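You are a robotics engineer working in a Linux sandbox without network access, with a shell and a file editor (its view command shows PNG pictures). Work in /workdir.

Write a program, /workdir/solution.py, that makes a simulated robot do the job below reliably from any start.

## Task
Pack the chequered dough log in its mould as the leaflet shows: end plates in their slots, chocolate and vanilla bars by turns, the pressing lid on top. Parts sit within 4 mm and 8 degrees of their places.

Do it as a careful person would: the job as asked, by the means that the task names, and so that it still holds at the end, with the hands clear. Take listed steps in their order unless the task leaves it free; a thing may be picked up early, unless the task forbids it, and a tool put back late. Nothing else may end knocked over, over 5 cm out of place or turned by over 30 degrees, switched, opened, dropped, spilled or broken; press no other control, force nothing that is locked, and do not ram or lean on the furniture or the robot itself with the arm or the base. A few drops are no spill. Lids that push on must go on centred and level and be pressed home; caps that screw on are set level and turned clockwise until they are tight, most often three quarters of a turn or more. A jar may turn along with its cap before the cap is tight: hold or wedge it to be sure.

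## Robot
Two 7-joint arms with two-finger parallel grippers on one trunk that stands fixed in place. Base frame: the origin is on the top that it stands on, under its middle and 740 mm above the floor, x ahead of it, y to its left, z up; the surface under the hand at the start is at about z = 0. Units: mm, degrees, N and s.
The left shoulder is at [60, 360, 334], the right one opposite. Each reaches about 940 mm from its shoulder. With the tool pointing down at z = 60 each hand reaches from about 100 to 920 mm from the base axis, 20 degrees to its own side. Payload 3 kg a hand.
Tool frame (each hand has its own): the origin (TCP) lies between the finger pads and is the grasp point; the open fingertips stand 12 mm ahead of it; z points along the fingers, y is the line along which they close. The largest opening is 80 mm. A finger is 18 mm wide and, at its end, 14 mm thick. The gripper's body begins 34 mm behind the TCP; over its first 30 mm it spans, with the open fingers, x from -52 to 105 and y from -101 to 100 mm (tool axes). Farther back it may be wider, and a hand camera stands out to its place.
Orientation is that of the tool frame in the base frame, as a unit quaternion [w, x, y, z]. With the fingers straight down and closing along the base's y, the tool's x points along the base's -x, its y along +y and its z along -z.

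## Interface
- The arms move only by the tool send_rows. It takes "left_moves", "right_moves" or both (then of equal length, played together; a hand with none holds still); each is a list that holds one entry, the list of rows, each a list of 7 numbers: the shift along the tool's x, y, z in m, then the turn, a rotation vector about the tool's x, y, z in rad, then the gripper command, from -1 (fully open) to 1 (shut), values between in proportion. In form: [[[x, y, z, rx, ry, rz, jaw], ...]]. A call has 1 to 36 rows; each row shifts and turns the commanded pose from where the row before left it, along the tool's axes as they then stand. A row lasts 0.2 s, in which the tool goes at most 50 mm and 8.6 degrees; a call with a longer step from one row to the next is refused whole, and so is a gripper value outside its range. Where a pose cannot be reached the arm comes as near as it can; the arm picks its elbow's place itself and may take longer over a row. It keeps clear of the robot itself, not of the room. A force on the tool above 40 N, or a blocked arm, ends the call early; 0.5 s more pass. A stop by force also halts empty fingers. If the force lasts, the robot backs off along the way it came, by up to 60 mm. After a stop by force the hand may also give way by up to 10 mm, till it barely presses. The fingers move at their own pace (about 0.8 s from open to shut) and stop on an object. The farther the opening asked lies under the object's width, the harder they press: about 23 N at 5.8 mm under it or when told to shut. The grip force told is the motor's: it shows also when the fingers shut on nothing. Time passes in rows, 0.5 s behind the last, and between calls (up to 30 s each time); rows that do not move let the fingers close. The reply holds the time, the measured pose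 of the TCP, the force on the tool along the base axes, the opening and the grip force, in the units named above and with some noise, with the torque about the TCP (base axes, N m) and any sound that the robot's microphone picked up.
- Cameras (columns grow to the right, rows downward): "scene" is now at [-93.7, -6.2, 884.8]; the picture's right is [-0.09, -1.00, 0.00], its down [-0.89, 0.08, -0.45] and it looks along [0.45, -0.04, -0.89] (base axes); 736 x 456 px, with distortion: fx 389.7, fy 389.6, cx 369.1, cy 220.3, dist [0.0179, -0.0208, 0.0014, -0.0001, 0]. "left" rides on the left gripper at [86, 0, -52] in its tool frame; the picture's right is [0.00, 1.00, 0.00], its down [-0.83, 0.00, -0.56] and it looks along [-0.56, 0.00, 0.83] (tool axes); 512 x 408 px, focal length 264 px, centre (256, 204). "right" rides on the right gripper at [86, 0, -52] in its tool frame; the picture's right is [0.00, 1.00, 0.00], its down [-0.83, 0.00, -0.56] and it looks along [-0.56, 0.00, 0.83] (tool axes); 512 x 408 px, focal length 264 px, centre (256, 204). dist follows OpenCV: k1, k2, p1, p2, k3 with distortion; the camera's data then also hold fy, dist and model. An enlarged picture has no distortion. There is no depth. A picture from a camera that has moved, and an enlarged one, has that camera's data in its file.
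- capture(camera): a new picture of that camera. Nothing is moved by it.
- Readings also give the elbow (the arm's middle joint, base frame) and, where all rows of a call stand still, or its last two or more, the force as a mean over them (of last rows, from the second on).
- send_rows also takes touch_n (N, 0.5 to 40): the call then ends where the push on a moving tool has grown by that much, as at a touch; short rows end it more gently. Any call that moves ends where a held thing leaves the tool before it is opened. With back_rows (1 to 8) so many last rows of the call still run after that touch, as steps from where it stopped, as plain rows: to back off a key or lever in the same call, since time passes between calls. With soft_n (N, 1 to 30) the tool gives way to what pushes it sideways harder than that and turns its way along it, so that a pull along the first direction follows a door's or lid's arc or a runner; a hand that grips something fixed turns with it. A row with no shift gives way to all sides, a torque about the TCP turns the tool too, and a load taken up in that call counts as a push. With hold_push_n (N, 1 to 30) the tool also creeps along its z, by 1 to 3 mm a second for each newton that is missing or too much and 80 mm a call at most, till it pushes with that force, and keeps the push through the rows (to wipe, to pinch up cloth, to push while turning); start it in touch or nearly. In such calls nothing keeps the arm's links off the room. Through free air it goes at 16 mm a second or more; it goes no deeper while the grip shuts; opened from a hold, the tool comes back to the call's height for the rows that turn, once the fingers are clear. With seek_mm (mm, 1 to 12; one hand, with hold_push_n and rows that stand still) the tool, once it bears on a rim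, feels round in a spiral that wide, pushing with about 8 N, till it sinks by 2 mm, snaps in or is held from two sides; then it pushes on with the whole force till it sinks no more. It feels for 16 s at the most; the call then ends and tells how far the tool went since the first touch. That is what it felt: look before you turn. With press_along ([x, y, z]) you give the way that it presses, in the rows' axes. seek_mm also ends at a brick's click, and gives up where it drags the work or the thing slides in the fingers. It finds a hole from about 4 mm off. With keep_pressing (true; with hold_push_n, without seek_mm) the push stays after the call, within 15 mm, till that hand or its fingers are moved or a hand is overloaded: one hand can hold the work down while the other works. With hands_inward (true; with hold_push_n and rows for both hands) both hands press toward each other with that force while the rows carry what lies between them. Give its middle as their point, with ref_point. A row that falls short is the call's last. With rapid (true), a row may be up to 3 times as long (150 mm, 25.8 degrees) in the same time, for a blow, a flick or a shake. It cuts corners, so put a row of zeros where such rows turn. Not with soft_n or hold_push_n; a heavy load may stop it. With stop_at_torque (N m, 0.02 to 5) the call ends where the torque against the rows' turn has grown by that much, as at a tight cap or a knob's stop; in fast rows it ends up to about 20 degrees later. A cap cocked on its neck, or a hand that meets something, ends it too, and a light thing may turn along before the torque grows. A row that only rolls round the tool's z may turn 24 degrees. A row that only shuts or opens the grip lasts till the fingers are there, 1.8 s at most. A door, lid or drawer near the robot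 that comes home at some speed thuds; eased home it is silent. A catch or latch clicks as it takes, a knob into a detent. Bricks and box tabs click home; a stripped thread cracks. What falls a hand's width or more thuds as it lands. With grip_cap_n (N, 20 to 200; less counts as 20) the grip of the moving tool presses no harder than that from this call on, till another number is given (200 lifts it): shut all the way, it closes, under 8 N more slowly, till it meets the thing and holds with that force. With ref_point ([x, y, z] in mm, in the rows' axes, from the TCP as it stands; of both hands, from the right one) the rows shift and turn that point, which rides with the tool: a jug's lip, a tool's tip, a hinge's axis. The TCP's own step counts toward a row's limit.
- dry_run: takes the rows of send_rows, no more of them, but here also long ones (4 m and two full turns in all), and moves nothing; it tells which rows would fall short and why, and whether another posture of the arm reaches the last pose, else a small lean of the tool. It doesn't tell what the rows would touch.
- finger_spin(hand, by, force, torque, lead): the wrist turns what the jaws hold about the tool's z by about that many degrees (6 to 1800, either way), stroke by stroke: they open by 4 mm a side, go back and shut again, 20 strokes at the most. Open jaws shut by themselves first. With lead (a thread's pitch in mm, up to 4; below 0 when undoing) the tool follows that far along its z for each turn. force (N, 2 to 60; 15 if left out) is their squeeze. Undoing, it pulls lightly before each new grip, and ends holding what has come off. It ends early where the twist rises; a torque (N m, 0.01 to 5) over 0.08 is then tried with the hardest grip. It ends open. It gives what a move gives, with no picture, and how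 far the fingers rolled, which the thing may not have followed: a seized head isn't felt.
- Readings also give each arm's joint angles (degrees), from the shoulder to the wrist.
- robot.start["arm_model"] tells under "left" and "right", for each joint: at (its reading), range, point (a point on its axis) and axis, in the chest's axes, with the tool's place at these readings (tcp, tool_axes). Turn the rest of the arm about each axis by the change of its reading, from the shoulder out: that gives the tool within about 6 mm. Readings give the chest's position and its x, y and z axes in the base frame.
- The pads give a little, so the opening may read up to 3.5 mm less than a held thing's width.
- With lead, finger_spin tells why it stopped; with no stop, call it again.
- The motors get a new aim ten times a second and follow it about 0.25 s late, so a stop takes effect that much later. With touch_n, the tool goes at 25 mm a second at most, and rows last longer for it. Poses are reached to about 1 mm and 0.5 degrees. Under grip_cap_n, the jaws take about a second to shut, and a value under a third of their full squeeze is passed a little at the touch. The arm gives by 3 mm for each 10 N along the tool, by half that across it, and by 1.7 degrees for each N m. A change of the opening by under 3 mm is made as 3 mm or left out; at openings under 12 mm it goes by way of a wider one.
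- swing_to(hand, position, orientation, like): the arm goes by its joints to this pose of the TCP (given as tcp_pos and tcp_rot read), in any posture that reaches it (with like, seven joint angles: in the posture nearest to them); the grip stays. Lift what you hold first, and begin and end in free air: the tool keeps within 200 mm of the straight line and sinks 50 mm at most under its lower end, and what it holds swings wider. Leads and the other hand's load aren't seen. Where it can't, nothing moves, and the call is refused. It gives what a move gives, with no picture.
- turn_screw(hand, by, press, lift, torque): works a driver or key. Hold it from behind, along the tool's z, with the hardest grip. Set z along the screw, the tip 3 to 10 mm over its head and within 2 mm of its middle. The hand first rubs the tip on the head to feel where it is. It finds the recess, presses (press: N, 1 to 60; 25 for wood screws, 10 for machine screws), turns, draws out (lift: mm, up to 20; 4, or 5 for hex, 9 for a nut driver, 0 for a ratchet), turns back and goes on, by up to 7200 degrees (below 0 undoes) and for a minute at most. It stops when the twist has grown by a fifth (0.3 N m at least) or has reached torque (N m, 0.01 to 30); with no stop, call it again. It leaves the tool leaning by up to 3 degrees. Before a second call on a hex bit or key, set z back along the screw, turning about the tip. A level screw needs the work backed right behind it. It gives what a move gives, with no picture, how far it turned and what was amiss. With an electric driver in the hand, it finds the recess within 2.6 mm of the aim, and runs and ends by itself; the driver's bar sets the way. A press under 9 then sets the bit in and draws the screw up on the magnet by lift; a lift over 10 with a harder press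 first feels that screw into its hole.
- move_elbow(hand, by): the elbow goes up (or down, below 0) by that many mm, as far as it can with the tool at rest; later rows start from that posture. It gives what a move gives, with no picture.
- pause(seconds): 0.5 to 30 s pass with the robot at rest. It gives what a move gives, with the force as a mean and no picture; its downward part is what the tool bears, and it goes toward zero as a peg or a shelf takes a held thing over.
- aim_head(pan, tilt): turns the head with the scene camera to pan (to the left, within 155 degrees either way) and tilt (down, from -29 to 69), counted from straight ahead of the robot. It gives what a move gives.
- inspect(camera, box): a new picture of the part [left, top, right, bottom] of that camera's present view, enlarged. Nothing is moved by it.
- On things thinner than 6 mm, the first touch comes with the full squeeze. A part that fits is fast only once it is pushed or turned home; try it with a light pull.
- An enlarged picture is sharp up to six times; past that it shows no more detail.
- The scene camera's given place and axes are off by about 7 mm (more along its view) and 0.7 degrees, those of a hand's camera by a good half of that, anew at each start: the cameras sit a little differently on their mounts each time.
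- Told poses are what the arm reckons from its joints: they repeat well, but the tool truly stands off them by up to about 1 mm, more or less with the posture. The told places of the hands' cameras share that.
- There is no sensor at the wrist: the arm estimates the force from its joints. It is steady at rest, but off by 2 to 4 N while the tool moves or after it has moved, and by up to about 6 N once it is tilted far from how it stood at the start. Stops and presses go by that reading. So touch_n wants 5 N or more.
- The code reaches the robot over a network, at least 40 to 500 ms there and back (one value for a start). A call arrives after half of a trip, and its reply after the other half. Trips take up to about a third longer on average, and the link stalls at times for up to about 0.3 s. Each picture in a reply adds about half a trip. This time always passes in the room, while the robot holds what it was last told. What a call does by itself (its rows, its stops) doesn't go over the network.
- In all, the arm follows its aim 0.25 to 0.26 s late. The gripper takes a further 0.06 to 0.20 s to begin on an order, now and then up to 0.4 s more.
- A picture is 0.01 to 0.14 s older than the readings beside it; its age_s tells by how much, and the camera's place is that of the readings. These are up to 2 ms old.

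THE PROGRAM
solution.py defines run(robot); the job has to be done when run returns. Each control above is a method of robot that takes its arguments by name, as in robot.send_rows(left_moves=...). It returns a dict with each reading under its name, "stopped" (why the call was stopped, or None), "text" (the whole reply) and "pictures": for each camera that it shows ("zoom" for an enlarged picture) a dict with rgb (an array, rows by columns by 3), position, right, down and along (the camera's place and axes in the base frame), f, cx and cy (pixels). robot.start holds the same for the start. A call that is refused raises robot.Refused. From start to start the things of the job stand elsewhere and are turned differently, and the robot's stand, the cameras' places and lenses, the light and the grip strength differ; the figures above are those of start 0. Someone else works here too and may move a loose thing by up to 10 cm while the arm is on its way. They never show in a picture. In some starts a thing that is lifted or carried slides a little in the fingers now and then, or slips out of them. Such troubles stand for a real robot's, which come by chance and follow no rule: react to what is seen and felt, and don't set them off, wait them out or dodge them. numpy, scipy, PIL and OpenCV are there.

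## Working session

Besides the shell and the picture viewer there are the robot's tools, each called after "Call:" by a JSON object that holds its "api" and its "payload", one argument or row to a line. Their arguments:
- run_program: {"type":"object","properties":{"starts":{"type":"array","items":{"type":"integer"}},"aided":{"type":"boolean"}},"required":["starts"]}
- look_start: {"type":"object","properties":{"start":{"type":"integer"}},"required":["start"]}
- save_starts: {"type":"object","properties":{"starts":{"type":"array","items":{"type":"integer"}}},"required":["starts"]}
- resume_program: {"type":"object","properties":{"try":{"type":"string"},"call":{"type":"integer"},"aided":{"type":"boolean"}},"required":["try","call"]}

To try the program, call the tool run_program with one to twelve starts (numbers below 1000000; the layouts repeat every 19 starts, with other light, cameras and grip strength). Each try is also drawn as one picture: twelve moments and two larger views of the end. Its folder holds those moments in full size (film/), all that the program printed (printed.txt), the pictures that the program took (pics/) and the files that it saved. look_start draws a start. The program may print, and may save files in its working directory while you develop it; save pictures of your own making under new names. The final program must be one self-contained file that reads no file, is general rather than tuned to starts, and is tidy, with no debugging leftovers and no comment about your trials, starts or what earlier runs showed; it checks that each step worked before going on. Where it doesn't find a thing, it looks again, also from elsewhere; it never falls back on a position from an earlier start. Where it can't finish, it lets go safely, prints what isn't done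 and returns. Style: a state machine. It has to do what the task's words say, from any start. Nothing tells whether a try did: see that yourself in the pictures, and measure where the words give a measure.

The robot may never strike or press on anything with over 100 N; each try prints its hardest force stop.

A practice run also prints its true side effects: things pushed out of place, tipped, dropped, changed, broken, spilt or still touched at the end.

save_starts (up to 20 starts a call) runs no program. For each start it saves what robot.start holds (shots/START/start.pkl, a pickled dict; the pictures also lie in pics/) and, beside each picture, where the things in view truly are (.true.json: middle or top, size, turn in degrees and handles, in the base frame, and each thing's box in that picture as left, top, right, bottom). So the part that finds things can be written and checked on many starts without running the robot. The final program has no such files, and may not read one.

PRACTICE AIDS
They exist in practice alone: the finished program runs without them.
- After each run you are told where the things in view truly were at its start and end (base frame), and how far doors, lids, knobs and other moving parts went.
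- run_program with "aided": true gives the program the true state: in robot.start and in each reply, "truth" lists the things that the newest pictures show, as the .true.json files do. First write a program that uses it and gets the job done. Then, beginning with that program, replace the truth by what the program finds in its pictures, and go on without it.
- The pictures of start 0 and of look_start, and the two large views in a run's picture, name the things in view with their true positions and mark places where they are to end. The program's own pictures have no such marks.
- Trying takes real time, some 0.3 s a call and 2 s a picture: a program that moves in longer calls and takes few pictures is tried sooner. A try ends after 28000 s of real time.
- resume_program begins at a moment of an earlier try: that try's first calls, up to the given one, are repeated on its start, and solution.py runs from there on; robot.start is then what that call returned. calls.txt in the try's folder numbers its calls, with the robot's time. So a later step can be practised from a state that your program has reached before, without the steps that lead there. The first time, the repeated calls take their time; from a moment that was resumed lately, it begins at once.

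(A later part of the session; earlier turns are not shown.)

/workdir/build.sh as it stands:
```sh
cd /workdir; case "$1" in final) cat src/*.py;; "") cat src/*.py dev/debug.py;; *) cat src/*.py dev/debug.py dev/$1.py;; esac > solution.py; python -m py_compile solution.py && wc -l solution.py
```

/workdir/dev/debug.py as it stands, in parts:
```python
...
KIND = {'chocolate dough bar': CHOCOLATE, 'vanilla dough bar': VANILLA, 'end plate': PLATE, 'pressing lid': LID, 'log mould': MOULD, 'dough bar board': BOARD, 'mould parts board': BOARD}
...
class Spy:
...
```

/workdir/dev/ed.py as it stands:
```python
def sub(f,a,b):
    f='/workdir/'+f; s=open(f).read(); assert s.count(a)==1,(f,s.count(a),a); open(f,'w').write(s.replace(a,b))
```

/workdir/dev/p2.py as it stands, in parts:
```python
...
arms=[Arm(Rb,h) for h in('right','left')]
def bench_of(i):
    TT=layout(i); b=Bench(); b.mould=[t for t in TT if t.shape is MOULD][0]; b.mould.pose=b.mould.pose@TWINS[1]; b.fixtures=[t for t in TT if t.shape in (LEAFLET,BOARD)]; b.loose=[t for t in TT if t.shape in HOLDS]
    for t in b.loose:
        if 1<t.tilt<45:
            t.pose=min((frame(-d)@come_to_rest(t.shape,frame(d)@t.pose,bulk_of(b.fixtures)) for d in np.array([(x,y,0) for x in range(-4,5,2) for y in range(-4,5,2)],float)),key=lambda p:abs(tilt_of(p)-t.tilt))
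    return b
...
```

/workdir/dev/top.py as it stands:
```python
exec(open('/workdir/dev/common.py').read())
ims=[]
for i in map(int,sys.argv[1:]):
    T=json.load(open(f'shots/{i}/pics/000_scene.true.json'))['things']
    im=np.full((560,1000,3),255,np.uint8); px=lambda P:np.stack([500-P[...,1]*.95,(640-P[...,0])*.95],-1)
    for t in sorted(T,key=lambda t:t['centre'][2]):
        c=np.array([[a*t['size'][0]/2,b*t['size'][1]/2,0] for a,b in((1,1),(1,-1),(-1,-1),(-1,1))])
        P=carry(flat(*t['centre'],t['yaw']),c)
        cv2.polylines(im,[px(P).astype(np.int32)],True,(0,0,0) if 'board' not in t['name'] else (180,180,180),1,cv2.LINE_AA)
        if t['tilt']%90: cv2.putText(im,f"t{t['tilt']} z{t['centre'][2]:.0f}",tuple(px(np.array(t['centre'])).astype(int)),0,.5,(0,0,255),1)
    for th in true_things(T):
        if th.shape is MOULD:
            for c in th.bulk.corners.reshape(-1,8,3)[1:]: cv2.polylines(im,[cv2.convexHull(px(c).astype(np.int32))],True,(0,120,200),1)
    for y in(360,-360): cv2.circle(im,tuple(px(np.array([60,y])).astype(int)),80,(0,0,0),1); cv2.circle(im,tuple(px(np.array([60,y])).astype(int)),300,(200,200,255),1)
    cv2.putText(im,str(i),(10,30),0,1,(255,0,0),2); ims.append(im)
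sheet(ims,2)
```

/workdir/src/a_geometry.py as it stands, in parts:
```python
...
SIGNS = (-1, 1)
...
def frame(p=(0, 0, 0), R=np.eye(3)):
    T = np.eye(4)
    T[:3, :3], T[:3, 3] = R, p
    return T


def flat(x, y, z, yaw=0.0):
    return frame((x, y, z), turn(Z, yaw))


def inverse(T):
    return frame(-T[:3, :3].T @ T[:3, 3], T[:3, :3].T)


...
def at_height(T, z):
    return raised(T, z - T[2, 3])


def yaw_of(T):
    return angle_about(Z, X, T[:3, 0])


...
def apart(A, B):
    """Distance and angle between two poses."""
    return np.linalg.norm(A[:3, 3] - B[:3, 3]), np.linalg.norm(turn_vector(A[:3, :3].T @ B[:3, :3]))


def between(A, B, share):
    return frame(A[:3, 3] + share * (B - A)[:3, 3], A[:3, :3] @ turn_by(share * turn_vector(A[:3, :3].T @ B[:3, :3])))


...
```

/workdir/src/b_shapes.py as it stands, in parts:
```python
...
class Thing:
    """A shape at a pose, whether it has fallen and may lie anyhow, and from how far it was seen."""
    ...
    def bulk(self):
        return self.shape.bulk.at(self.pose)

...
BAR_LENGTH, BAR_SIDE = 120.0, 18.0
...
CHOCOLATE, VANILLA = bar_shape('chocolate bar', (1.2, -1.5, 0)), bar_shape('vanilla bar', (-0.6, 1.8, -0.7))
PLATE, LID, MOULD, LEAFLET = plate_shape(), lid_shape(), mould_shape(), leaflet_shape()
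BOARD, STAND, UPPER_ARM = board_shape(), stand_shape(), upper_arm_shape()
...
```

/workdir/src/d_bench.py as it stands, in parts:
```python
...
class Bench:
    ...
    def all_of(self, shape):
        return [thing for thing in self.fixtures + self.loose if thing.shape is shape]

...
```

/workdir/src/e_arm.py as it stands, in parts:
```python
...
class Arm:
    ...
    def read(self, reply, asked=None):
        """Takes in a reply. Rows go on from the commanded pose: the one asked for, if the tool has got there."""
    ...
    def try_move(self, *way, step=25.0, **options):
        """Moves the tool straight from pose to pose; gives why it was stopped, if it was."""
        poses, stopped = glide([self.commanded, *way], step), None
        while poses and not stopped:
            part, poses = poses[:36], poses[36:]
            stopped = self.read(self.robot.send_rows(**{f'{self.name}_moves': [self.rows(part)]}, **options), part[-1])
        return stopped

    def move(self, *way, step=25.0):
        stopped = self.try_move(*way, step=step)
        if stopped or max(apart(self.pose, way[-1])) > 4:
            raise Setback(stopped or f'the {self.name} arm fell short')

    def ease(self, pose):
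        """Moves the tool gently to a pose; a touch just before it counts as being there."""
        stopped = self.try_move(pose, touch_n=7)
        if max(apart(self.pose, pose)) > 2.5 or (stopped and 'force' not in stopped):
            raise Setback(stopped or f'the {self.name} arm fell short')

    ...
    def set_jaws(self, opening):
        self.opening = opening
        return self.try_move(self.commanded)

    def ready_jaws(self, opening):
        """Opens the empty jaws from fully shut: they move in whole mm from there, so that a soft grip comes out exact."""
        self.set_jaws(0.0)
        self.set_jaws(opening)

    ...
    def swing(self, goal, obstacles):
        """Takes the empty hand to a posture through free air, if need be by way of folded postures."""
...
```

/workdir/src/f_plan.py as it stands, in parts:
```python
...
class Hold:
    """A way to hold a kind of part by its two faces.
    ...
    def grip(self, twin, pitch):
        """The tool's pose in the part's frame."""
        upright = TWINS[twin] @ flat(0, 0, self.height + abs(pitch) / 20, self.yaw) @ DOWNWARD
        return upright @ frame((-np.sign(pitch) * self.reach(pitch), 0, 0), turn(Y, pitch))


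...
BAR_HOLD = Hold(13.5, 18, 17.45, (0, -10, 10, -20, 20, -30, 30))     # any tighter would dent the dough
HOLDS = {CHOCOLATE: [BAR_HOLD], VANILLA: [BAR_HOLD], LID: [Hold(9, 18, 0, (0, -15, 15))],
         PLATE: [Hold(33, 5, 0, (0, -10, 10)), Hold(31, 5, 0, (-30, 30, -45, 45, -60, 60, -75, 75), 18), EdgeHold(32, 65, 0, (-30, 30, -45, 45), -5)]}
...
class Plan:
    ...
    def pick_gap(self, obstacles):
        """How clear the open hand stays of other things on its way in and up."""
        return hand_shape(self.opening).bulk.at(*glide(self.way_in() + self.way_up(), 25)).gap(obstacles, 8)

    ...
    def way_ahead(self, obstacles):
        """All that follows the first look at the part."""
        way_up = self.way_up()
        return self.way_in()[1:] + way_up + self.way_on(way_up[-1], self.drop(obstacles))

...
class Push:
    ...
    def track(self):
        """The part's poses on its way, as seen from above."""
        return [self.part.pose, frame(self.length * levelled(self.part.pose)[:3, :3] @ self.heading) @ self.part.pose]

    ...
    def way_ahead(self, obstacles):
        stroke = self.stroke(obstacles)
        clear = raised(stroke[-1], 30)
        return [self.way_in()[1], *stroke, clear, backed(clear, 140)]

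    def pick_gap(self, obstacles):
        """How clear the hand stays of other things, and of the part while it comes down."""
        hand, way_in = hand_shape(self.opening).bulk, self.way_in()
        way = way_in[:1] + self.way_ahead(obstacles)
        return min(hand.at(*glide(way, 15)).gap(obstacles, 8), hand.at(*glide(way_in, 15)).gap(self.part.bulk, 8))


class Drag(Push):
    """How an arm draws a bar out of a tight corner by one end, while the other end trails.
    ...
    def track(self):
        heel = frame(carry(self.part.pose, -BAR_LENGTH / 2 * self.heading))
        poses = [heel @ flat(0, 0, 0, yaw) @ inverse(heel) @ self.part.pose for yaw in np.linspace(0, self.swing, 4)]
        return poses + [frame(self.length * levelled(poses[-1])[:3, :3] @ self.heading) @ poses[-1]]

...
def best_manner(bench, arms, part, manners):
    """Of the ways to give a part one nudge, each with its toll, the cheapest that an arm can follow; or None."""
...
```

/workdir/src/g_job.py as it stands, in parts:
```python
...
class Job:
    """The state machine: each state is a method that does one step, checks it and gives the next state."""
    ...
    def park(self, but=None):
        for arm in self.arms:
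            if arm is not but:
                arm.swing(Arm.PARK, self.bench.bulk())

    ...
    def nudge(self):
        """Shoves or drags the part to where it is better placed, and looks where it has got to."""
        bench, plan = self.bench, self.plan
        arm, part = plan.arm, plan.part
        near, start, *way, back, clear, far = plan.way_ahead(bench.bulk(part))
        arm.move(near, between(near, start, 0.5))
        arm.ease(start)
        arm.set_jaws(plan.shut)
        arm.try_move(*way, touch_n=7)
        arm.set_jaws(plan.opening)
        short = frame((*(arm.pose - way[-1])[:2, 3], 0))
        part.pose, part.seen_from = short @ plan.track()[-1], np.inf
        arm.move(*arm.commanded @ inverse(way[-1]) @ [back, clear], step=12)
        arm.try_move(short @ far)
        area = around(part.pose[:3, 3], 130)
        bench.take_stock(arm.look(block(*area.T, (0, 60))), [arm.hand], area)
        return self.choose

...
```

View /workdir/dev/a.png

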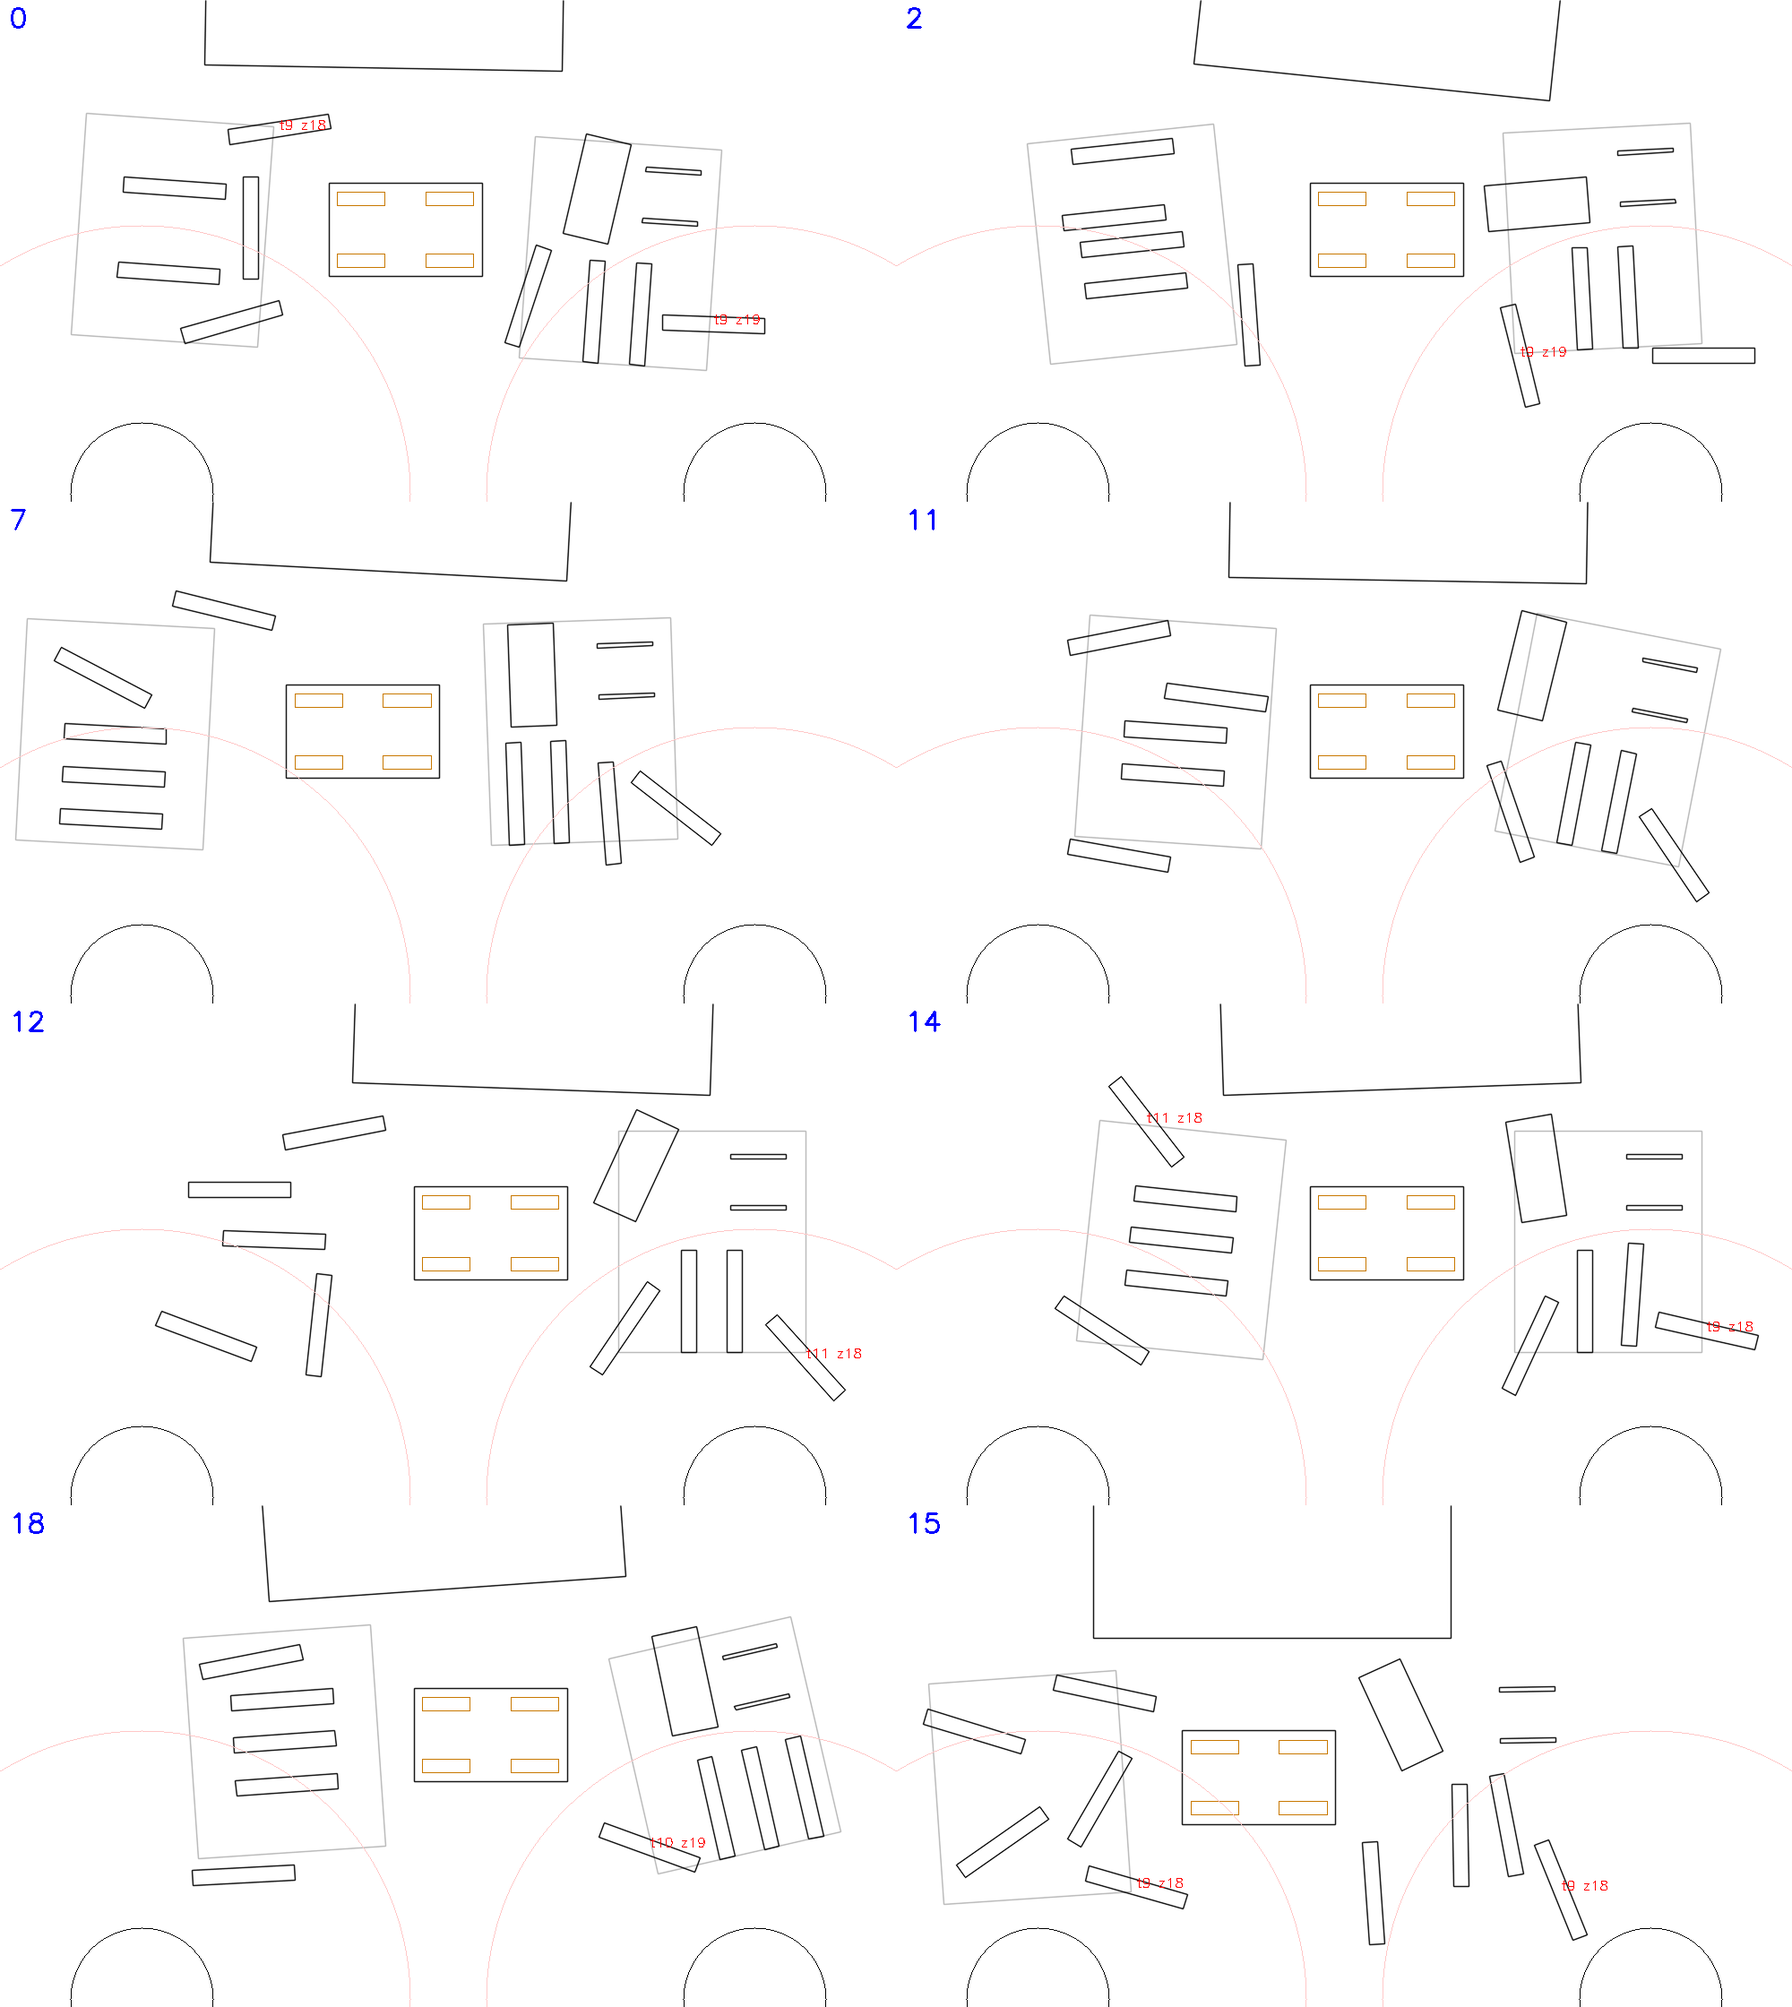

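```bash
cd /workdir; cat > dev/dragtest.py <<'E'

def true_things(T):
    out = []
    for t in T:
        s = KIND.get(t['name']) or (LEAFLET if t['name'] == 'leaflet' else None)
        if s is None: continue
        P = flat(*t['centre'], t['yaw'])
        if s in (MOULD, BOARD): P[2, 3] = 0
        if s is LEAFLET: P = at_height(P, 0) @ flat(0, -93.5, 0)
        out.append(Thing(s, P))
    return out
def run(robot):
    job = Job(Spy(robot)); b = job.bench; R = job.robot
    try:
        job.park(); R.aim_head(pan=0.0, tilt=62.0); R.capture(camera='scene')
        TT = true_things(DBG['truth']); b.mould = [t for t in TT if t.shape is MOULD][0]
        b.fixtures = [t for t in TT if t.shape in (BOARD, LEAFLET)]; b.loose = [t for t in TT if t.shape in HOLDS and abs(t.pose[1, 3]) < 600]
        bar = min(b.all_of(CHOCOLATE), key=lambda t: np.linalg.norm(t.pose[:2, 3] - SPOT))
        home = bar.pose[:3, 3].copy()
        def truth():
            R.capture(camera=arm.name)
            q = min((q for q in DBG['truth'] if KIND.get(q['name']) is CHOCOLATE), key=lambda q: np.linalg.norm(np.array(q['centre']) - bar.pose[:3, 3]))
            return flat(*q['centre'], q['yaw']), q['tilt']
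        for height, roll, pitch, rise in CASES:
            Drag.HOLD = Hold(height, BAR_SIDE, BAR_HOLD.shut, (0,))
            heading = X if (home - bar.pose[:3, 3]) @ bar.pose[:3, 0] + 1e-3 * bar.pose[1, 0] > 0 else -X
            def manners():
                for yaw, s in itertools.product((0, 180), SIGNS):
                    d = Drag(bar, heading, 60, 0, yaw, (roll, s * pitch)); d.rise = rise
                    if (inverse(bar.pose) @ bar.pose @ d.grip)[:3, 2] @ heading <= 1e-6: yield 0, d
            plan = best_manner(b, job.arms[1:], bar, manners())
            if not plan: print('no plan', height, roll, pitch, rise); continue
            arm = plan.arm; arm.swing(plan.posture, b.bulk()); arm.ready_jaws(plan.opening)
            near, start, *way, back, clear, far = plan.way_ahead(b.bulk(bar))
            arm.move(near, between(near, start, 0.5)); arm.ease(start); s0 = arm.set_jaws(plan.shut)
            out = [f"{DBG['last']['left_grasp_force']}" + '!' * bool(s0)]
            for pose in way[:1] + way[4:]:
                for k in range(2):
                    s = arm.try_move(pose, touch_n=7)
                    out.append(f"{DBG['last']['left_grasp_force']}" + ('!' if s and 'left the' in s else '?' if s else ''))
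                    if not s: break
            arm.set_jaws(plan.opening); arm.move(back, clear, far)
            want = plan.track()[-1]; before = bar.pose; bar.pose = want; P, tilt = truth(); bar.pose = P
            print(f'h{height} r{roll} p{pitch} up{rise}:', *out, '| went', round(float(np.linalg.norm((P - before)[:2, 3]))), 'z', round(P[2, 3]), 'tilt', tilt)
    except Exception: print(traceback.format_exc()[-900:])
SPOT = np.array([400, 250])
CASES = [(11.5, 0, 0, 35), (11.5, 0, 30, 35), (11.5, 0, 45, 35), (11.5, 15, 0, 35), (11.5, 15, 30, 35), (11.5, 15, 30, 1), (15.5, 0, 0, 35), (15.5, 0, 0, 1), (17.6, 0, 30, 35), (17.6, 0, 30, 1),
         (11.5, 15, 0, 1), (11.5, 15, 45, 1), (8, 0, 30, 35), (8, 0, 0, 35), (11.5, 0, 30, 20), (11.5, 15, 30, 20)]
E
sh build.sh dragtest; python dev/top.py 17 4 5 6
```

```text
1883 solution.py
```

Call:
{"api": "run_program", "payload": {
  "starts": [17],
  "aided": true
}}

```text
start 17: the program ran to its end; ended at 8 s after 5 calls; force stops 0; side effects: none; picture: runs/034_start17/film.png
truly, at the start (base frame, mm): chocolate dough bar middle [243.0, 230.0, 19.0], turned -109.0 degrees; vanilla dough bar middle [290.0, -130.0, 19.0], turned 0.0 degrees; chocolate dough bar middle [287.0, 370.0, 19.0], turned -110.0 degrees; vanilla dough bar middle [249.0, -172.0, 19.0], turned -8.0 degrees; chocolate dough bar middle [368.0, 327.0, 19.0], turned -93.0 degrees; vanilla dough bar middle [232.0, -246.0, 19.0], turned 165.0 degrees; chocolate dough bar middle [430.0, 265.0, 19.0], turned 61.0 degrees; vanilla dough bar middle [315.0, -315.0, 19.0], turned 18.0 degrees; chocolate dough bar middle [499.0, 400.0, 19.0], turned 38.0 degrees; end plate middle [400.0, -265.0, 51.0], turned -90.0 degrees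; end plate middle [460.0, -265.0, 51.0], turned -90.0 degrees; pressing lid middle [398.0, -116.0, 28.0], turned -85.0 degrees; leaflet middle [632.0, 17.0, 133.0], turned -87.0 degrees; mould parts board middle [360.0, -210.0, 12.0], turned -90.0 degrees; dough bar board middle [368.0, 327.0, 5.0], turned -93.0 degrees; log mould middle [370.0, 50.0, 43.0], turned -90.0 degrees
truly, at the end (base frame, mm): chocolate dough bar middle [243.0, 230.0, 19.0], turned -109.0 degrees; vanilla dough bar middle [290.0, -130.0, 19.0], turned 0.0 degrees; chocolate dough bar middle [287.0, 370.0, 19.0], turned -110.0 degrees; vanilla dough bar middle [249.0, -172.0, 19.0], turned -8.0 degrees; chocolate dough bar middle [368.0, 327.0, 19.0], turned -93.0 degrees; vanilla dough bar middle [232.0, -246.0, 19.0], turned 165.0 degrees; chocolate dough bar middle [430.0, 265.0, 19.0], turned 61.0 degrees; vanilla dough bar middle [315.0, -315.0, 19.0], turned 18.0 degrees; chocolate dough bar middle [499.0, 400.0, 19.0], turned 38.0 degrees; end plate middle [400.0, -265.0, 51.0], turned -90.0 degrees; end plate middle [460.0, -265.0, 51.0], turned -90.0 degrees; pressing lid middle [398.0, -116.0, 28.0], turned -85.0 degrees
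Traceback (most recent call last):
  File "solution.py", line 1851, in run
    TT = true_things(DBG['truth']); b.mould = [t for t in TT if t.shape is MOULD][0]
                                              ~~~~~~~~~~~~~~~~~~~~~~~~~~~~~~~~~~~^^^
IndexError: list index out of range
```

```bash
cd /workdir; python - <<'E'
exec(open('dev/ed.py').read())
sub('dev/dragtest.py',"TT = true_things(DBG['truth']);","TT = true_things(robot.start['truth']);")
sub('dev/dragtest.py',"SPOT = np.array([400, 250])","SPOT = np.array([430, 265])")
E
sh build.sh dragtest
```

```text
1883 solution.py
```

Call:
{"api": "run_program", "payload": {
  "starts": [17],
  "aided": true
}}

```text
start 17: the program ran to its end; ended at 8 s after 5 calls; force stops 0; side effects: none; picture: runs/035_start17/film.png
truly, at the start (base frame, mm): chocolate dough bar middle [243.0, 230.0, 19.0], turned -109.0 degrees; vanilla dough bar middle [290.0, -130.0, 19.0], turned 0.0 degrees; chocolate dough bar middle [287.0, 370.0, 19.0], turned -110.0 degrees; vanilla dough bar middle [249.0, -172.0, 19.0], turned -8.0 degrees; chocolate dough bar middle [368.0, 327.0, 19.0], turned -93.0 degrees; vanilla dough bar middle [232.0, -246.0, 19.0], turned 165.0 degrees; chocolate dough bar middle [430.0, 265.0, 19.0], turned 61.0 degrees; vanilla dough bar middle [315.0, -315.0, 19.0], turned 18.0 degrees; chocolate dough bar middle [499.0, 400.0, 19.0], turned 38.0 degrees; end plate middle [400.0, -265.0, 51.0], turned -90.0 degrees; end plate middle [460.0, -265.0, 51.0], turned -90.0 degrees; pressing lid middle [398.0, -116.0, 28.0], turned -85.0 degrees; leaflet middle [632.0, 17.0, 133.0], turned -87.0 degrees; mould parts board middle [360.0, -210.0, 12.0], turned -90.0 degrees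; dough bar board middle [368.0, 327.0, 5.0], turned -93.0 degrees; log mould middle [370.0, 50.0, 43.0], turned -90.0 degrees
truly, at the end (base frame, mm): chocolate dough bar middle [243.0, 230.0, 19.0], turned -109.0 degrees; vanilla dough bar middle [290.0, -130.0, 19.0], turned 0.0 degrees; chocolate dough bar middle [287.0, 370.0, 19.0], turned -110.0 degrees; vanilla dough bar middle [249.0, -172.0, 19.0], turned -8.0 degrees; chocolate dough bar middle [368.0, 327.0, 19.0], turned -93.0 degrees; vanilla dough bar middle [232.0, -246.0, 19.0], turned 165.0 degrees; chocolate dough bar middle [430.0, 265.0, 19.0], turned 61.0 degrees; vanilla dough bar middle [315.0, -315.0, 19.0], turned 18.0 degrees; chocolate dough bar middle [499.0, 400.0, 19.0], turned 38.0 degrees; end plate middle [400.0, -265.0, 51.0], turned -90.0 degrees; end plate middle [460.0, -265.0, 51.0], turned -90.0 degrees; pressing lid middle [398.0, -116.0, 28.0], turned -85.0 degrees
no plan 11.5 0 0 35
no plan 11.5 0 30 35
no plan 11.5 0 45 35
no plan 11.5 15 0 35
no plan 11.5 15 30 35
no plan 11.5 15 30 1
no plan 15.5 0 0 35
no plan 15.5 0 0 1
no plan 17.6 0 30 35
no plan 17.6 0 30 1
no plan 11.5 15 0 1
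no plan 11.5 15 45 1
no plan 8 0 30 35
no plan 8 0 0 35
no plan 11.5 0 30 20
no plan 11.5 15 30 20
```

```bash
cd /workdir; python - <<'E'
exec(open('dev/ed.py').read())
sub('dev/dragtest.py',"        out.append(Thing(s, P))","        if all(apart(o.pose, P)[0] > 5 or o.shape is not s for o in out): out.append(Thing(s, P))")
E
cat > dev/p12.py <<'E'
exec(open('/workdir/dev/p2.py').read().split("if __name__")[0])
b=bench_of(17)
for bar in b.all_of(CHOCOLATE):
  for heading in (X,-X):
    print(bar.pose[:3,3],[ (round(Drag(bar,heading,60,0,yaw,(0,p)).pick_gap(b.bulk(bar)),1), bool(best_manner(b,arms[1:],bar,[(0,Drag(bar,heading,60,0,yaw,(0,p)))]))) for yaw in (0,180) for p in (0,30,-30)])
E
python dev/p12.py; sh build.sh dragtest
```

```text
[243. 230.  19.] [(np.float64(5.0), False), (np.float64(5.0), True), (np.float64(-2.5), False), (np.float64(5.0), False), (np.float64(5.0), False), (np.float64(4.1), True)]
[243. 230.  19.] [(np.float64(5.0), False), (np.float64(5.0), False), (np.float64(-7.8), False), (np.float64(5.0), False), (np.float64(5.0), False), (np.float64(-2.5), False)]
[287. 370.  19.] [(np.float64(5.0), False), (np.float64(5.0), False), (np.float64(-2.5), False), (np.float64(5.0), False), (np.float64(5.0), False), (np.float64(-7.8), False)]
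[287. 370.  19.] [(np.float64(5.0), False), (np.float64(5.0), False), (np.float64(-18.2), False), (np.float64(5.0), False), (np.float64(5.0), True), (np.float64(-2.5), False)]
[368. 327.  19.] [(np.float64(2.8), True), (np.float64(2.3), False), (np.float64(-2.5), False), (np.float64(-5.5), False), (np.float64(2.8), True), (np.float64(-11.3), False)]
[368. 327.  19.] [(np.float64(5.0), True), (np.float64(5.0), True), (np.float64(5.0), True), (np.float64(5.0), True), (np.float64(5.0), True), (np.float64(-2.5), False)]
[430. 265.  19.] [(np.float64(-6.5), False), (np.float64(-8.6), False), (np.float64(-8.6), False), (np.float64(-6.5), False), (np.float64(-8.6), False), (np.float64(-8.6), False)]
[430. 265.  19.] [(np.float64(-19.1), False), (np.float64(5.0), True), (np.float64(-38.6), False), (np.float64(-18.4), False), (np.float64(-38.4), False), (np.float64(-2.5), False)]
[499. 400.  19.] [(np.float64(5.0), True), (np.float64(-93.3), False), (np.float64(-2.5), False), (np.float64(5.0), True), (np.float64(5.0), True), (np.float64(-93.3), False)]
[499. 400.  19.] [(np.float64(5.0), True), (np.float64(5.0), True), (np.float64(-7.8), False), (np.float64(5.0), True), (np.float64(5.0), True), (np.float64(-2.5), False)]
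1883 solution.py
```

```bash
cd /workdir; cat > dev/p12.py <<'E'
exec(open('/workdir/dev/p2.py').read().split("if __name__")[0])
for i in (1,3,4,5,6,8,9,10,13,18):
 b=bench_of(i)
 for bar in b.all_of(CHOCOLATE):
  if bar.tilt%90 or bar.pose[0,3]<300: continue
  home=bar.pose; n=0; s0=X if home[1,0]>0 else -X
  for heading,pose in ((s0,home),(-s0,home@frame(60*s0))):
    bar.pose=pose
    for roll,p in ((0,0),(15,30),(15,45)):
      n+=bool(best_manner(b,arms[1:],bar,[(0,d) for yaw in (0,180) for s in SIGNS if (d:=Drag(bar,heading,60,0,yaw,(roll,s*p))).grip[:3,2]@heading<=1e-6]))
  bar.pose=home
  if n>4: print(i,bar.pose[:3,3],yaw_of(home),n,flush=True)
E
python dev/p12.py
```

```text
(no output)
```

```bash
cd /workdir; sed -i 's/if n>4/if n>1/' dev/p12.py; python dev/p12.py
```

```text
1 [471. 280.  19.] 79.0 3
3 [346. 136.  19.] -97.0 2
3 [396. 130.  19.] -97.0 2
3 [402.  22.  19.] -28.0 2
5 [358. 310.  19.] -84.0 2
5 [408. 315.  19.] -84.0 2
5 [488. 270.  19.] -90.0 3
6 [408. 253.  19.] -84.0 2
6 [476. 239.  19.] 94.0 3
8 [371. 222.  19.] -97.0 2
8 [429. 143.  19.] -94.0 2
8 [474. 278.  19.] -157.0 3
9 [355. 356.  19.] 89.0 3
10 [360. 320.  19.] -92.0 3
10 [410. 318.  19.] -92.0 2
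13 [364. 358.  19.] -86.0 2
13 [414. 362.  19.] -86.0 2
18 [312. 189.  19.] -86.0 3
18 [362. 192.  19.] -86.0 2
18 [412. 195.  19.] -86.0 2
18 [456. 231.  19.] 101.0 2
```

```bash
cd /workdir; python - <<'E'
exec(open('dev/ed.py').read())
sub('dev/dragtest.py',"if (inverse(bar.pose) @ bar.pose @ d.grip)[:3, 2] @ heading <= 1e-6: yield 0, d","yield 20 * (d.grip[:3, 2] @ heading > 1e-6), d")
sub('dev/dragtest.py',"plan = best_manner(b, job.arms[1:], bar, manners())","plan = best_manner(b, job.arms, bar, manners())\n            if not plan: heading = -heading; plan = best_manner(b, job.arms, bar, manners())")
sub('dev/dragtest.py',"arm = plan.arm; arm.swing","arm = plan.arm; job.park(but=arm); arm.swing")
s=open('dev/dragtest.py').read().replace("DBG['last']['left_grasp_force']","DBG['last'][arm.name + '_grasp_force']").replace("[430, 265]","[488, 270]").replace("f'h{height} r{roll} p{pitch} up{rise}:'","f'h{height} r{roll} p{pitch} in{plan.grip[:3, 2] @ heading:.1f} up{rise}:'")
open('dev/dragtest.py','w').write(s)
E
sh build.sh dragtest
```

```text
1884 solution.py
```

Call:
{"api": "run_program", "payload": {
  "starts": [5],
  "aided": true
}}

```text
start 5: the program ran to its end; ended at 66 s after 33 calls; force stops 0; side effects: none; picture: runs/036_start5/film.png
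truly, at the start (base frame, mm): chocolate dough bar middle [265.0, 209.0, 19.0], turned 3.0 degrees; vanilla dough bar middle [221.0, -124.0, 19.0], turned -30.0 degrees; chocolate dough bar middle [308.0, 305.0, 19.0], turned -84.0 degrees; vanilla dough bar middle [293.0, -186.0, 19.0], turned 9.0 degrees; chocolate dough bar middle [358.0, 310.0, 19.0], turned -84.0 degrees; vanilla dough bar middle [301.0, -239.0, 19.0], turned 9.0 degrees; chocolate dough bar middle [408.0, 315.0, 19.0], turned -84.0 degrees; vanilla dough bar middle [309.0, -291.0, 19.0], turned 9.0 degrees; chocolate dough bar middle [488.0, 270.0, 19.0], turned -90.0 degrees; end plate middle [414.0, -250.0, 51.0], turned -81.0 degrees; end plate middle [474.0, -241.0, 51.0], turned -81.0 degrees; pressing lid middle [425.0, -137.0, 28.0], turned 9.0 degrees; leaflet middle [652.0, 97.0, 133.0], turned -92.0 degrees; mould parts board middle [366.0, -202.0, 12.0], turned -81.0 degrees; dough bar board middle [358.0, 310.0, 5.0], turned -84.0 degrees; log mould middle [370.0, 50.0, 43.0], turned -90.0 degrees
truly, at the end (base frame, mm): chocolate dough bar middle [265.0, 209.0, 19.0], turned 3.0 degrees; vanilla dough bar middle [221.0, -124.0, 19.0], turned -30.0 degrees; chocolate dough bar middle [308.0, 305.0, 19.0], turned -84.0 degrees; vanilla dough bar middle [293.0, -186.0, 19.0], turned 9.0 degrees; chocolate dough bar middle [358.0, 310.0, 19.0], turned -84.0 degrees; vanilla dough bar middle [301.0, -239.0, 19.0], turned 9.0 degrees; chocolate dough bar middle [407.0, 315.0, 19.0], turned -84.0 degrees; vanilla dough bar middle [309.0, -291.0, 19.0], turned 9.0 degrees; chocolate dough bar middle [495.0, 332.0, 9.0], turned -84.0 degrees; end plate middle [414.0, -250.0,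 51.0], turned -81.0 degrees; end plate middle [474.0, -241.0, 51.0], turned -81.0 degrees; pressing lid middle [425.0, -137.0, 28.0], turned 9.0 degrees; dough bar board middle [358.0, 310.0, 5.0], turned -84.0 degrees; leaflet middle [652.0, 97.0, 133.0], turned -92.0 degrees; log mould middle [370.0, 50.0, 43.0], turned -90.0 degrees
no plan 11.5 0 0 35
no plan 11.5 0 30 35
no plan 11.5 0 45 35
h11.5 r15 p0 in0.0 up35: 1.3! 1.1 0.8 0.4 | went 62 z 12 tilt 27
no plan 11.5 15 30 35
no plan 11.5 15 30 1
h15.5 r0 p0 in0.0 up35: 1.1 0.0 0.1 0.0 | went 3 z 9 tilt 0
no plan 15.5 0 0 1
no plan 17.6 0 30 35
no plan 17.6 0 30 1
no plan 11.5 15 0 1
no plan 11.5 15 45 1
no plan 8 0 30 35
no plan 8 0 0 35
no plan 11.5 0 30 20
no plan 11.5 15 30 20
```

```bash
cd /workdir; sed -i 's/\[488, 270\]/[360, 320]/' dev/dragtest.py; sed -i 's/Drag(bar, heading, 60, 0/Drag(bar, heading, 45, 0/' dev/dragtest.py; sh build.sh dragtest
```

```text
1884 solution.py
```

Call:
{"api": "run_program", "payload": {
  "starts": [10],
  "aided": true
}}

```text
start 10: the program ran to its end; ended at 299 s after 184 calls; force stops 0; side effects: none; picture: runs/037_start10/film.png
truly, at the start (base frame, mm): chocolate dough bar middle [256.0, 257.0, 19.0], turned -75.0 degrees; vanilla dough bar middle [243.0, -96.0, 9.0], turned -175.0 degrees; chocolate dough bar middle [277.0, 386.0, 19.0], turned -141.0 degrees; vanilla dough bar middle [294.0, -198.0, 19.0], turned 5.0 degrees; chocolate dough bar middle [360.0, 320.0, 19.0], turned -92.0 degrees; vanilla dough bar middle [299.0, -252.0, 19.0], turned 5.0 degrees; chocolate dough bar middle [410.0, 318.0, 19.0], turned -92.0 degrees; vanilla dough bar middle [307.0, -320.0, 19.0], turned 151.0 degrees; chocolate dough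 bar middle [438.0, 210.0, 19.0], turned -29.0 degrees; end plate middle [411.0, -270.0, 51.0], turned -85.0 degrees; end plate middle [471.0, -264.0, 51.0], turned -85.0 degrees; pressing lid middle [401.0, -96.0, 26.0], turned -161.0 degrees; leaflet middle [651.0, 127.0, 133.0], turned -89.0 degrees; mould parts board middle [366.0, -219.0, 12.0], turned -85.0 degrees; dough bar board middle [360.0, 320.0, 5.0], turned -92.0 degrees; log mould middle [370.0, 50.0, 43.0], turned -90.0 degrees
truly, at the end (base frame, mm): chocolate dough bar middle [256.0, 257.0, 19.0], turned -75.0 degrees; vanilla dough bar middle [243.0, -96.0, 9.0], turned -175.0 degrees; chocolate dough bar middle [277.0, 386.0, 19.0], turned -141.0 degrees; vanilla dough bar middle [294.0, -198.0, 19.0], turned 5.0 degrees; chocolate dough bar middle [307.0, 302.0, 19.0], turned -95.0 degrees; vanilla dough bar middle [299.0, -252.0, 19.0], turned 5.0 degrees; chocolate dough bar middle [415.0, 319.0, 19.0], turned -96.0 degrees; vanilla dough bar middle [307.0, -320.0, 19.0], turned 151.0 degrees; chocolate dough bar middle [438.0, 210.0, 19.0], turned -29.0 degrees; end plate middle [411.0, -270.0, 51.0], turned -85.0 degrees; end plate middle [471.0, -264.0, 51.0], turned -85.0 degrees; pressing lid middle [401.0, -96.0, 26.0], turned -161.0 degrees; log mould middle [370.0, 50.0, 43.0], turned -90.0 degrees; dough bar board middle [360.0, 320.0, 5.0], turned -92.0 degrees; leaflet middle [651.0, 127.0, 133.0], turned -89.0 degrees
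h11.5 r0 p0 in0.0 up35: 2.2 0.9 1.2 0.8? 1.1 | went 46 z 19 tilt 0
h11.5 r0 p30 in-0.5 up35: 1.9 1.7 0.3 1.4 | went 45 z 19 tilt 0
no plan 11.5 0 45 35
h11.5 r15 p0 in0.0 up35: 1.9 0.8 1.0 0.0 | went 45 z 19 tilt 0
no plan 11.5 15 30 35
no plan 11.5 15 30 1
h15.5 r0 p0 in0.0 up35: 0.4 0.5 0.8 0.9 | went 46 z 19 tilt 0
h15.5 r0 p0 in0.0 up1: 1.1 1.4 1.9 1.2 | went 45 z 19 tilt 0
h17.6 r0 p30 in-0.5 up35: 0.8 1.2 0.9 1.2 | went 44 z 19 tilt 0
h17.6 r0 p30 in-0.5 up1: 0.5 0.8 1.4 0.5 | went 45 z 19 tilt 0
h11.5 r15 p0 in0.0 up1: 1.8 1.5 0.5 1.4 | went 45 z 19 tilt 0
no plan 11.5 15 45 1
no plan 8 0 30 35
h8 r0 p0 in0.0 up35: 0.1 0.0 0.0 0.2 | went 43 z 19 tilt 0
h11.5 r0 p30 in-0.5 up20: 1.5 1.9 1.6 0.9 | went 47 z 19 tilt 0
h11.5 r15 p30 in-0.5 up20: 1.5! 0.4 1.1 0.9 | went 46 z 19 tilt 0
```

```bash
cd /workdir; cat dev/p8.py; tail -5 dev/p8_0.out
```

```text
exec(open('/workdir/dev/common.py').read()); use('p2')
def case(k):
    rng=np.random.default_rng(k); b=bench_of(int(rng.integers(19))); n=int(rng.integers(5,11))
    for pl in b.places[:n]: b.take(b.all_of(pl.shape)[0]); pl.sits=pl.pose
    t=b.all_of(b.places[n].shape)[0]; b.loose=[t]+b.all_of(LID); ob=b.bulk(t)
    while 1:
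        r,a=rng.uniform(150,260),np.radians(rng.uniform(-70,70)); side=rng.choice(SIGNS); c=np.array([60,side*360])
        T=come_to_rest(t.shape,flat(*(c+r*np.array([np.cos(a),np.sin(a)])),25,rng.random()*360),ob)
        bulk=t.shape.bulk.at(raised(T,1.5))
        if tilt_of(T)<20 and bulk.gap(ob)>-1 and T[0,3]>170 and bulk.distance(np.array([*c,9.]))>125 and abs(T[1,3]-b.mould.pose[1,3])<450: break
    t.pose=T; return b,t,b.places[n]
def solve(b,t,pl,out):
    S=b.aim(pl)
    for k in range(6):
        p=best_plan(b,arms,[t],S)
        if p and p.cost<AWKWARD: break
        n=best_nudge(b,arms,[t],S,p.cost if p else np.inf)
        if not n: break
        b.tried[n.manner]+=1
        t.pose=slide(t,n.track(),b.bulk(t),13 if isinstance(n,Drag) else 3)
        out.append(f'{type(n).__name__[0]}{n.arm.name[0]}{n.cost:.0f}/{np.abs(n.lean).max():.0f}>{t.pose[:2,3]}'); p=None
    return p
if __name__=='__main__':
  for k in range(int(sys.argv[1]),int(sys.argv[2])):
    b,t,pl=case(k); t0=time.time(); out=[t.pose[:2,3],round(yaw_of(t.pose)%180)]; p=solve(b,t,pl,out)
    print(k,*out,f'{p.arm.name[0]}{p.cost:.0f}' if p else 'NONE',f'{time.time()-t0:.0f}s',flush=True)
12 [259. 344.] 93 Pr19/12>[265. 245.] r13 17s
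13 [ 304. -290.] 1 l14 0s
14 [ 227. -270.] 51 l24 1s
15 [ 203. -275.] 124 Pl23/12>[ 259. -358.] l36 33s
16 [ 298. -260.] 142 l10 0s
```

```bash
cd /workdir; python - <<'E'
exec(open('dev/ed.py').read())
sub('src/g_job.py',"""        arm.try_move(*way, touch_n=7)
        arm.set_jaws(plan.opening)
""","""        if 'left the tool' in (arm.try_move(*way, touch_n=7) or '') and arm.holds:     # a bar that rolls in the fingers sets this off
            arm.try_move(*way, touch_n=7)
        arm.set_jaws(plan.opening)
""")
E
grep -n "^[a-z]\|plan \|!!\|STOPPED\|held" runs/033_start62/log.txt | cut -c1-200 | head -60
```

```text
1:get_bearings #0 t=0 cpu=1 None
33:choose #30 t=48 cpu=25 None
34:   plan right [ 472.6 -241.7   50.9] cost 2 [ 0.  0. 33.  0.  0.  0.] 15 0
35:approach #30 t=48 cpu=25 end plate 1
45:close_in #39 t=80 cpu=26 end plate 1
55:grasp #48 t=88 cpu=27 end plate 1
61:   v54 settle_held end plate 1.00 at [ 473.7 -240.7  162.7] moved [-2.5 -0.  -0.   0.2  0.7 -0.6] err [ 0.7  0.3 -0.3] -0.1 tilt 0.7/0  
62:bring #54 t=96 cpu=27 end plate 1
65:   v57 settle_held end plate 0.99 at [369.7 114.1 134. ] moved [-0.4  0.   0.2  0.   0.  -0.1] err [-0.3  0.1  0. ] -1.1 tilt 0.2/1  
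67:lower #57 t=102 cpu=27 end plate 1
75:check #64 t=113 cpu=27 end plate 1
80:choose #68 t=116 cpu=28 end plate 1
81:choose #68 t=116 cpu=28 end plate 1
82:   plan right [ 415.4 -249.2   50.9] cost 7 [ 0.  0. 33.  0.  0.  0.] 15 0
83:approach #68 t=116 cpu=28 end plate 2
96:close_in #74 t=124 cpu=30 end plate 2
100:grasp #77 t=129 cpu=30 end plate 2
106:   v83 settle_held end plate 0.88 at [ 414.7 -244.4  161.7] moved [ 6.8  0.2 -1.9  0.8 23.8  0.3] err [-0.3  5.6 -1.3] 0.5 tilt 23.8/0  
107:bring #83 t=137 cpu=31 end plate 2
110:   v86 settle_held end plate 0.79 at [370.4 -13.4 133.7] moved [-0.1  0.2  0.2  0.6  0.1 -0.1] err [-5.6  0.6  1.7] 0.2 tilt 0.6/24  
112:lower #86 t=143 cpu=32 end plate 2
114:   STOPPED send_rows stopped in row 2 (right hand): the force on the tool changed by as much as was asked; the commanded pose now lies on the row's line, as far along as the tool got
116:  !! Setback("stopped in row 2 (right hand): the force on the tool changed by as much as was asked; the commanded pose now lies on the row's line, as far along as the tool got")
117:recover #88 t=147 cpu=32 end plate 2
119:put_back #89 t=149 cpu=32 end plate 2
126:choose #95 t=163 cpu=32 end plate 2
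127:revisit #95 t=163 cpu=32 end plate 2
129:check #98 t=168 cpu=32 end plate 2
134:choose #102 t=171 cpu=33 end plate 2
135:search #102 t=171 cpu=33 end plate 2
146:choose #122 t=204 cpu=38 end plate 2
147:   plan right [ 414.9 -249.3   51.2] cost 7 [  0.   0.  33.   0.   0. 180.] 15 0
148:approach #122 t=204 cpu=38 end plate 2
158:close_in #129 t=216 cpu=39 end plate 2
162:grasp #132 t=220 cpu=39 end plate 2
168:   v138 settle_held end plate 1.00 at [ 414.6 -249.   163.6] moved [-0.6 -1.   0.1  0.2 -0.8 -0.3] err [ 0.6  1.  -0.4] -0.5 tilt 0.3/0 TUMBLED 
169:bring #138 t=228 cpu=39 end plate 2
172:   v141 settle_held end plate 1.00 at [369.5 -13.9 133.4] moved [-0.3  0.1  0.2  0.1 -0.3 -0. ] err [-0.5  0.1  0.4] -0.7 tilt 0.3/0 TUMBLED 
174:lower #141 t=233 cpu=39 end plate 2
182:check #148 t=244 cpu=39 end plate 2
187:choose #152 t=247 cpu=40 end plate 2
188:choose #152 t=247 cpu=40 end plate 2
189:   plan left [486.7 269.5  19. ] cost 5 [ 0.   0.  13.5  0.   0.   0. ] 28 0
190:approach #152 t=247 cpu=40 bar 1 of layer 1
200:close_in #161 t=262 cpu=41 bar 1 of layer 1
204:grasp #164 t=265 cpu=41 bar 1 of layer 1
210:   v170 settle_held chocolate bar 0.88 at [485.7 270.3 130.7] moved [-0.9  0.8 -0.2 -0.1  0.5 -0.1] err [-1.3 -0.7  0.7] 0.0 tilt 0.5/0  
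211:bring #170 t=273 cpu=42 bar 1 of layer 1
214:   v173 settle_held chocolate bar 0.91 at [388.9  51.2 116.2] moved [ 0.1 -0.2 -0.8  0.1  0.7 -0.2] err [-1.1  0.2  0.2] -0.8 tilt 0.8/1  
216:lower #173 t=282 cpu=43 bar 1 of layer 1
224:check #180 t=295 cpu=43 bar 1 of layer 1
229:choose #184 t=298 cpu=44 bar 1 of layer 1
230:choose #184 t=298 cpu=44 bar 1 of layer 1
231:   plan left [ 224.3 -122.4   18.4] cost 10 [  0.    0.   13.5   0.    0.  180. ] 28 0
232:approach #184 t=298 cpu=44 bar 2 of layer 1
244:close_in #190 t=306 cpu=46 bar 2 of layer 1
248:grasp #193 t=310 cpu=46 bar 2 of layer 1
254:   v199 settle_held vanilla bar 0.97 at [ 221.3 -122.9  140.8] moved [ 0.2 -0.4  0.1 -0.1 -0.4 -0.2] err [-0.7  0.1 -0.2] 0.2 tilt 11.3/11  
255:bring #199 t=319 cpu=46 bar 2 of layer 1
258:   v202 settle_held vanilla bar 0.92 at [368.4  49.9 116.7] moved [ 0.3 -0.1  0.5 -0.1 -0.1  0.1] err [-0.6 -0.1  0.7] 0.2 tilt 0.2/0  
```

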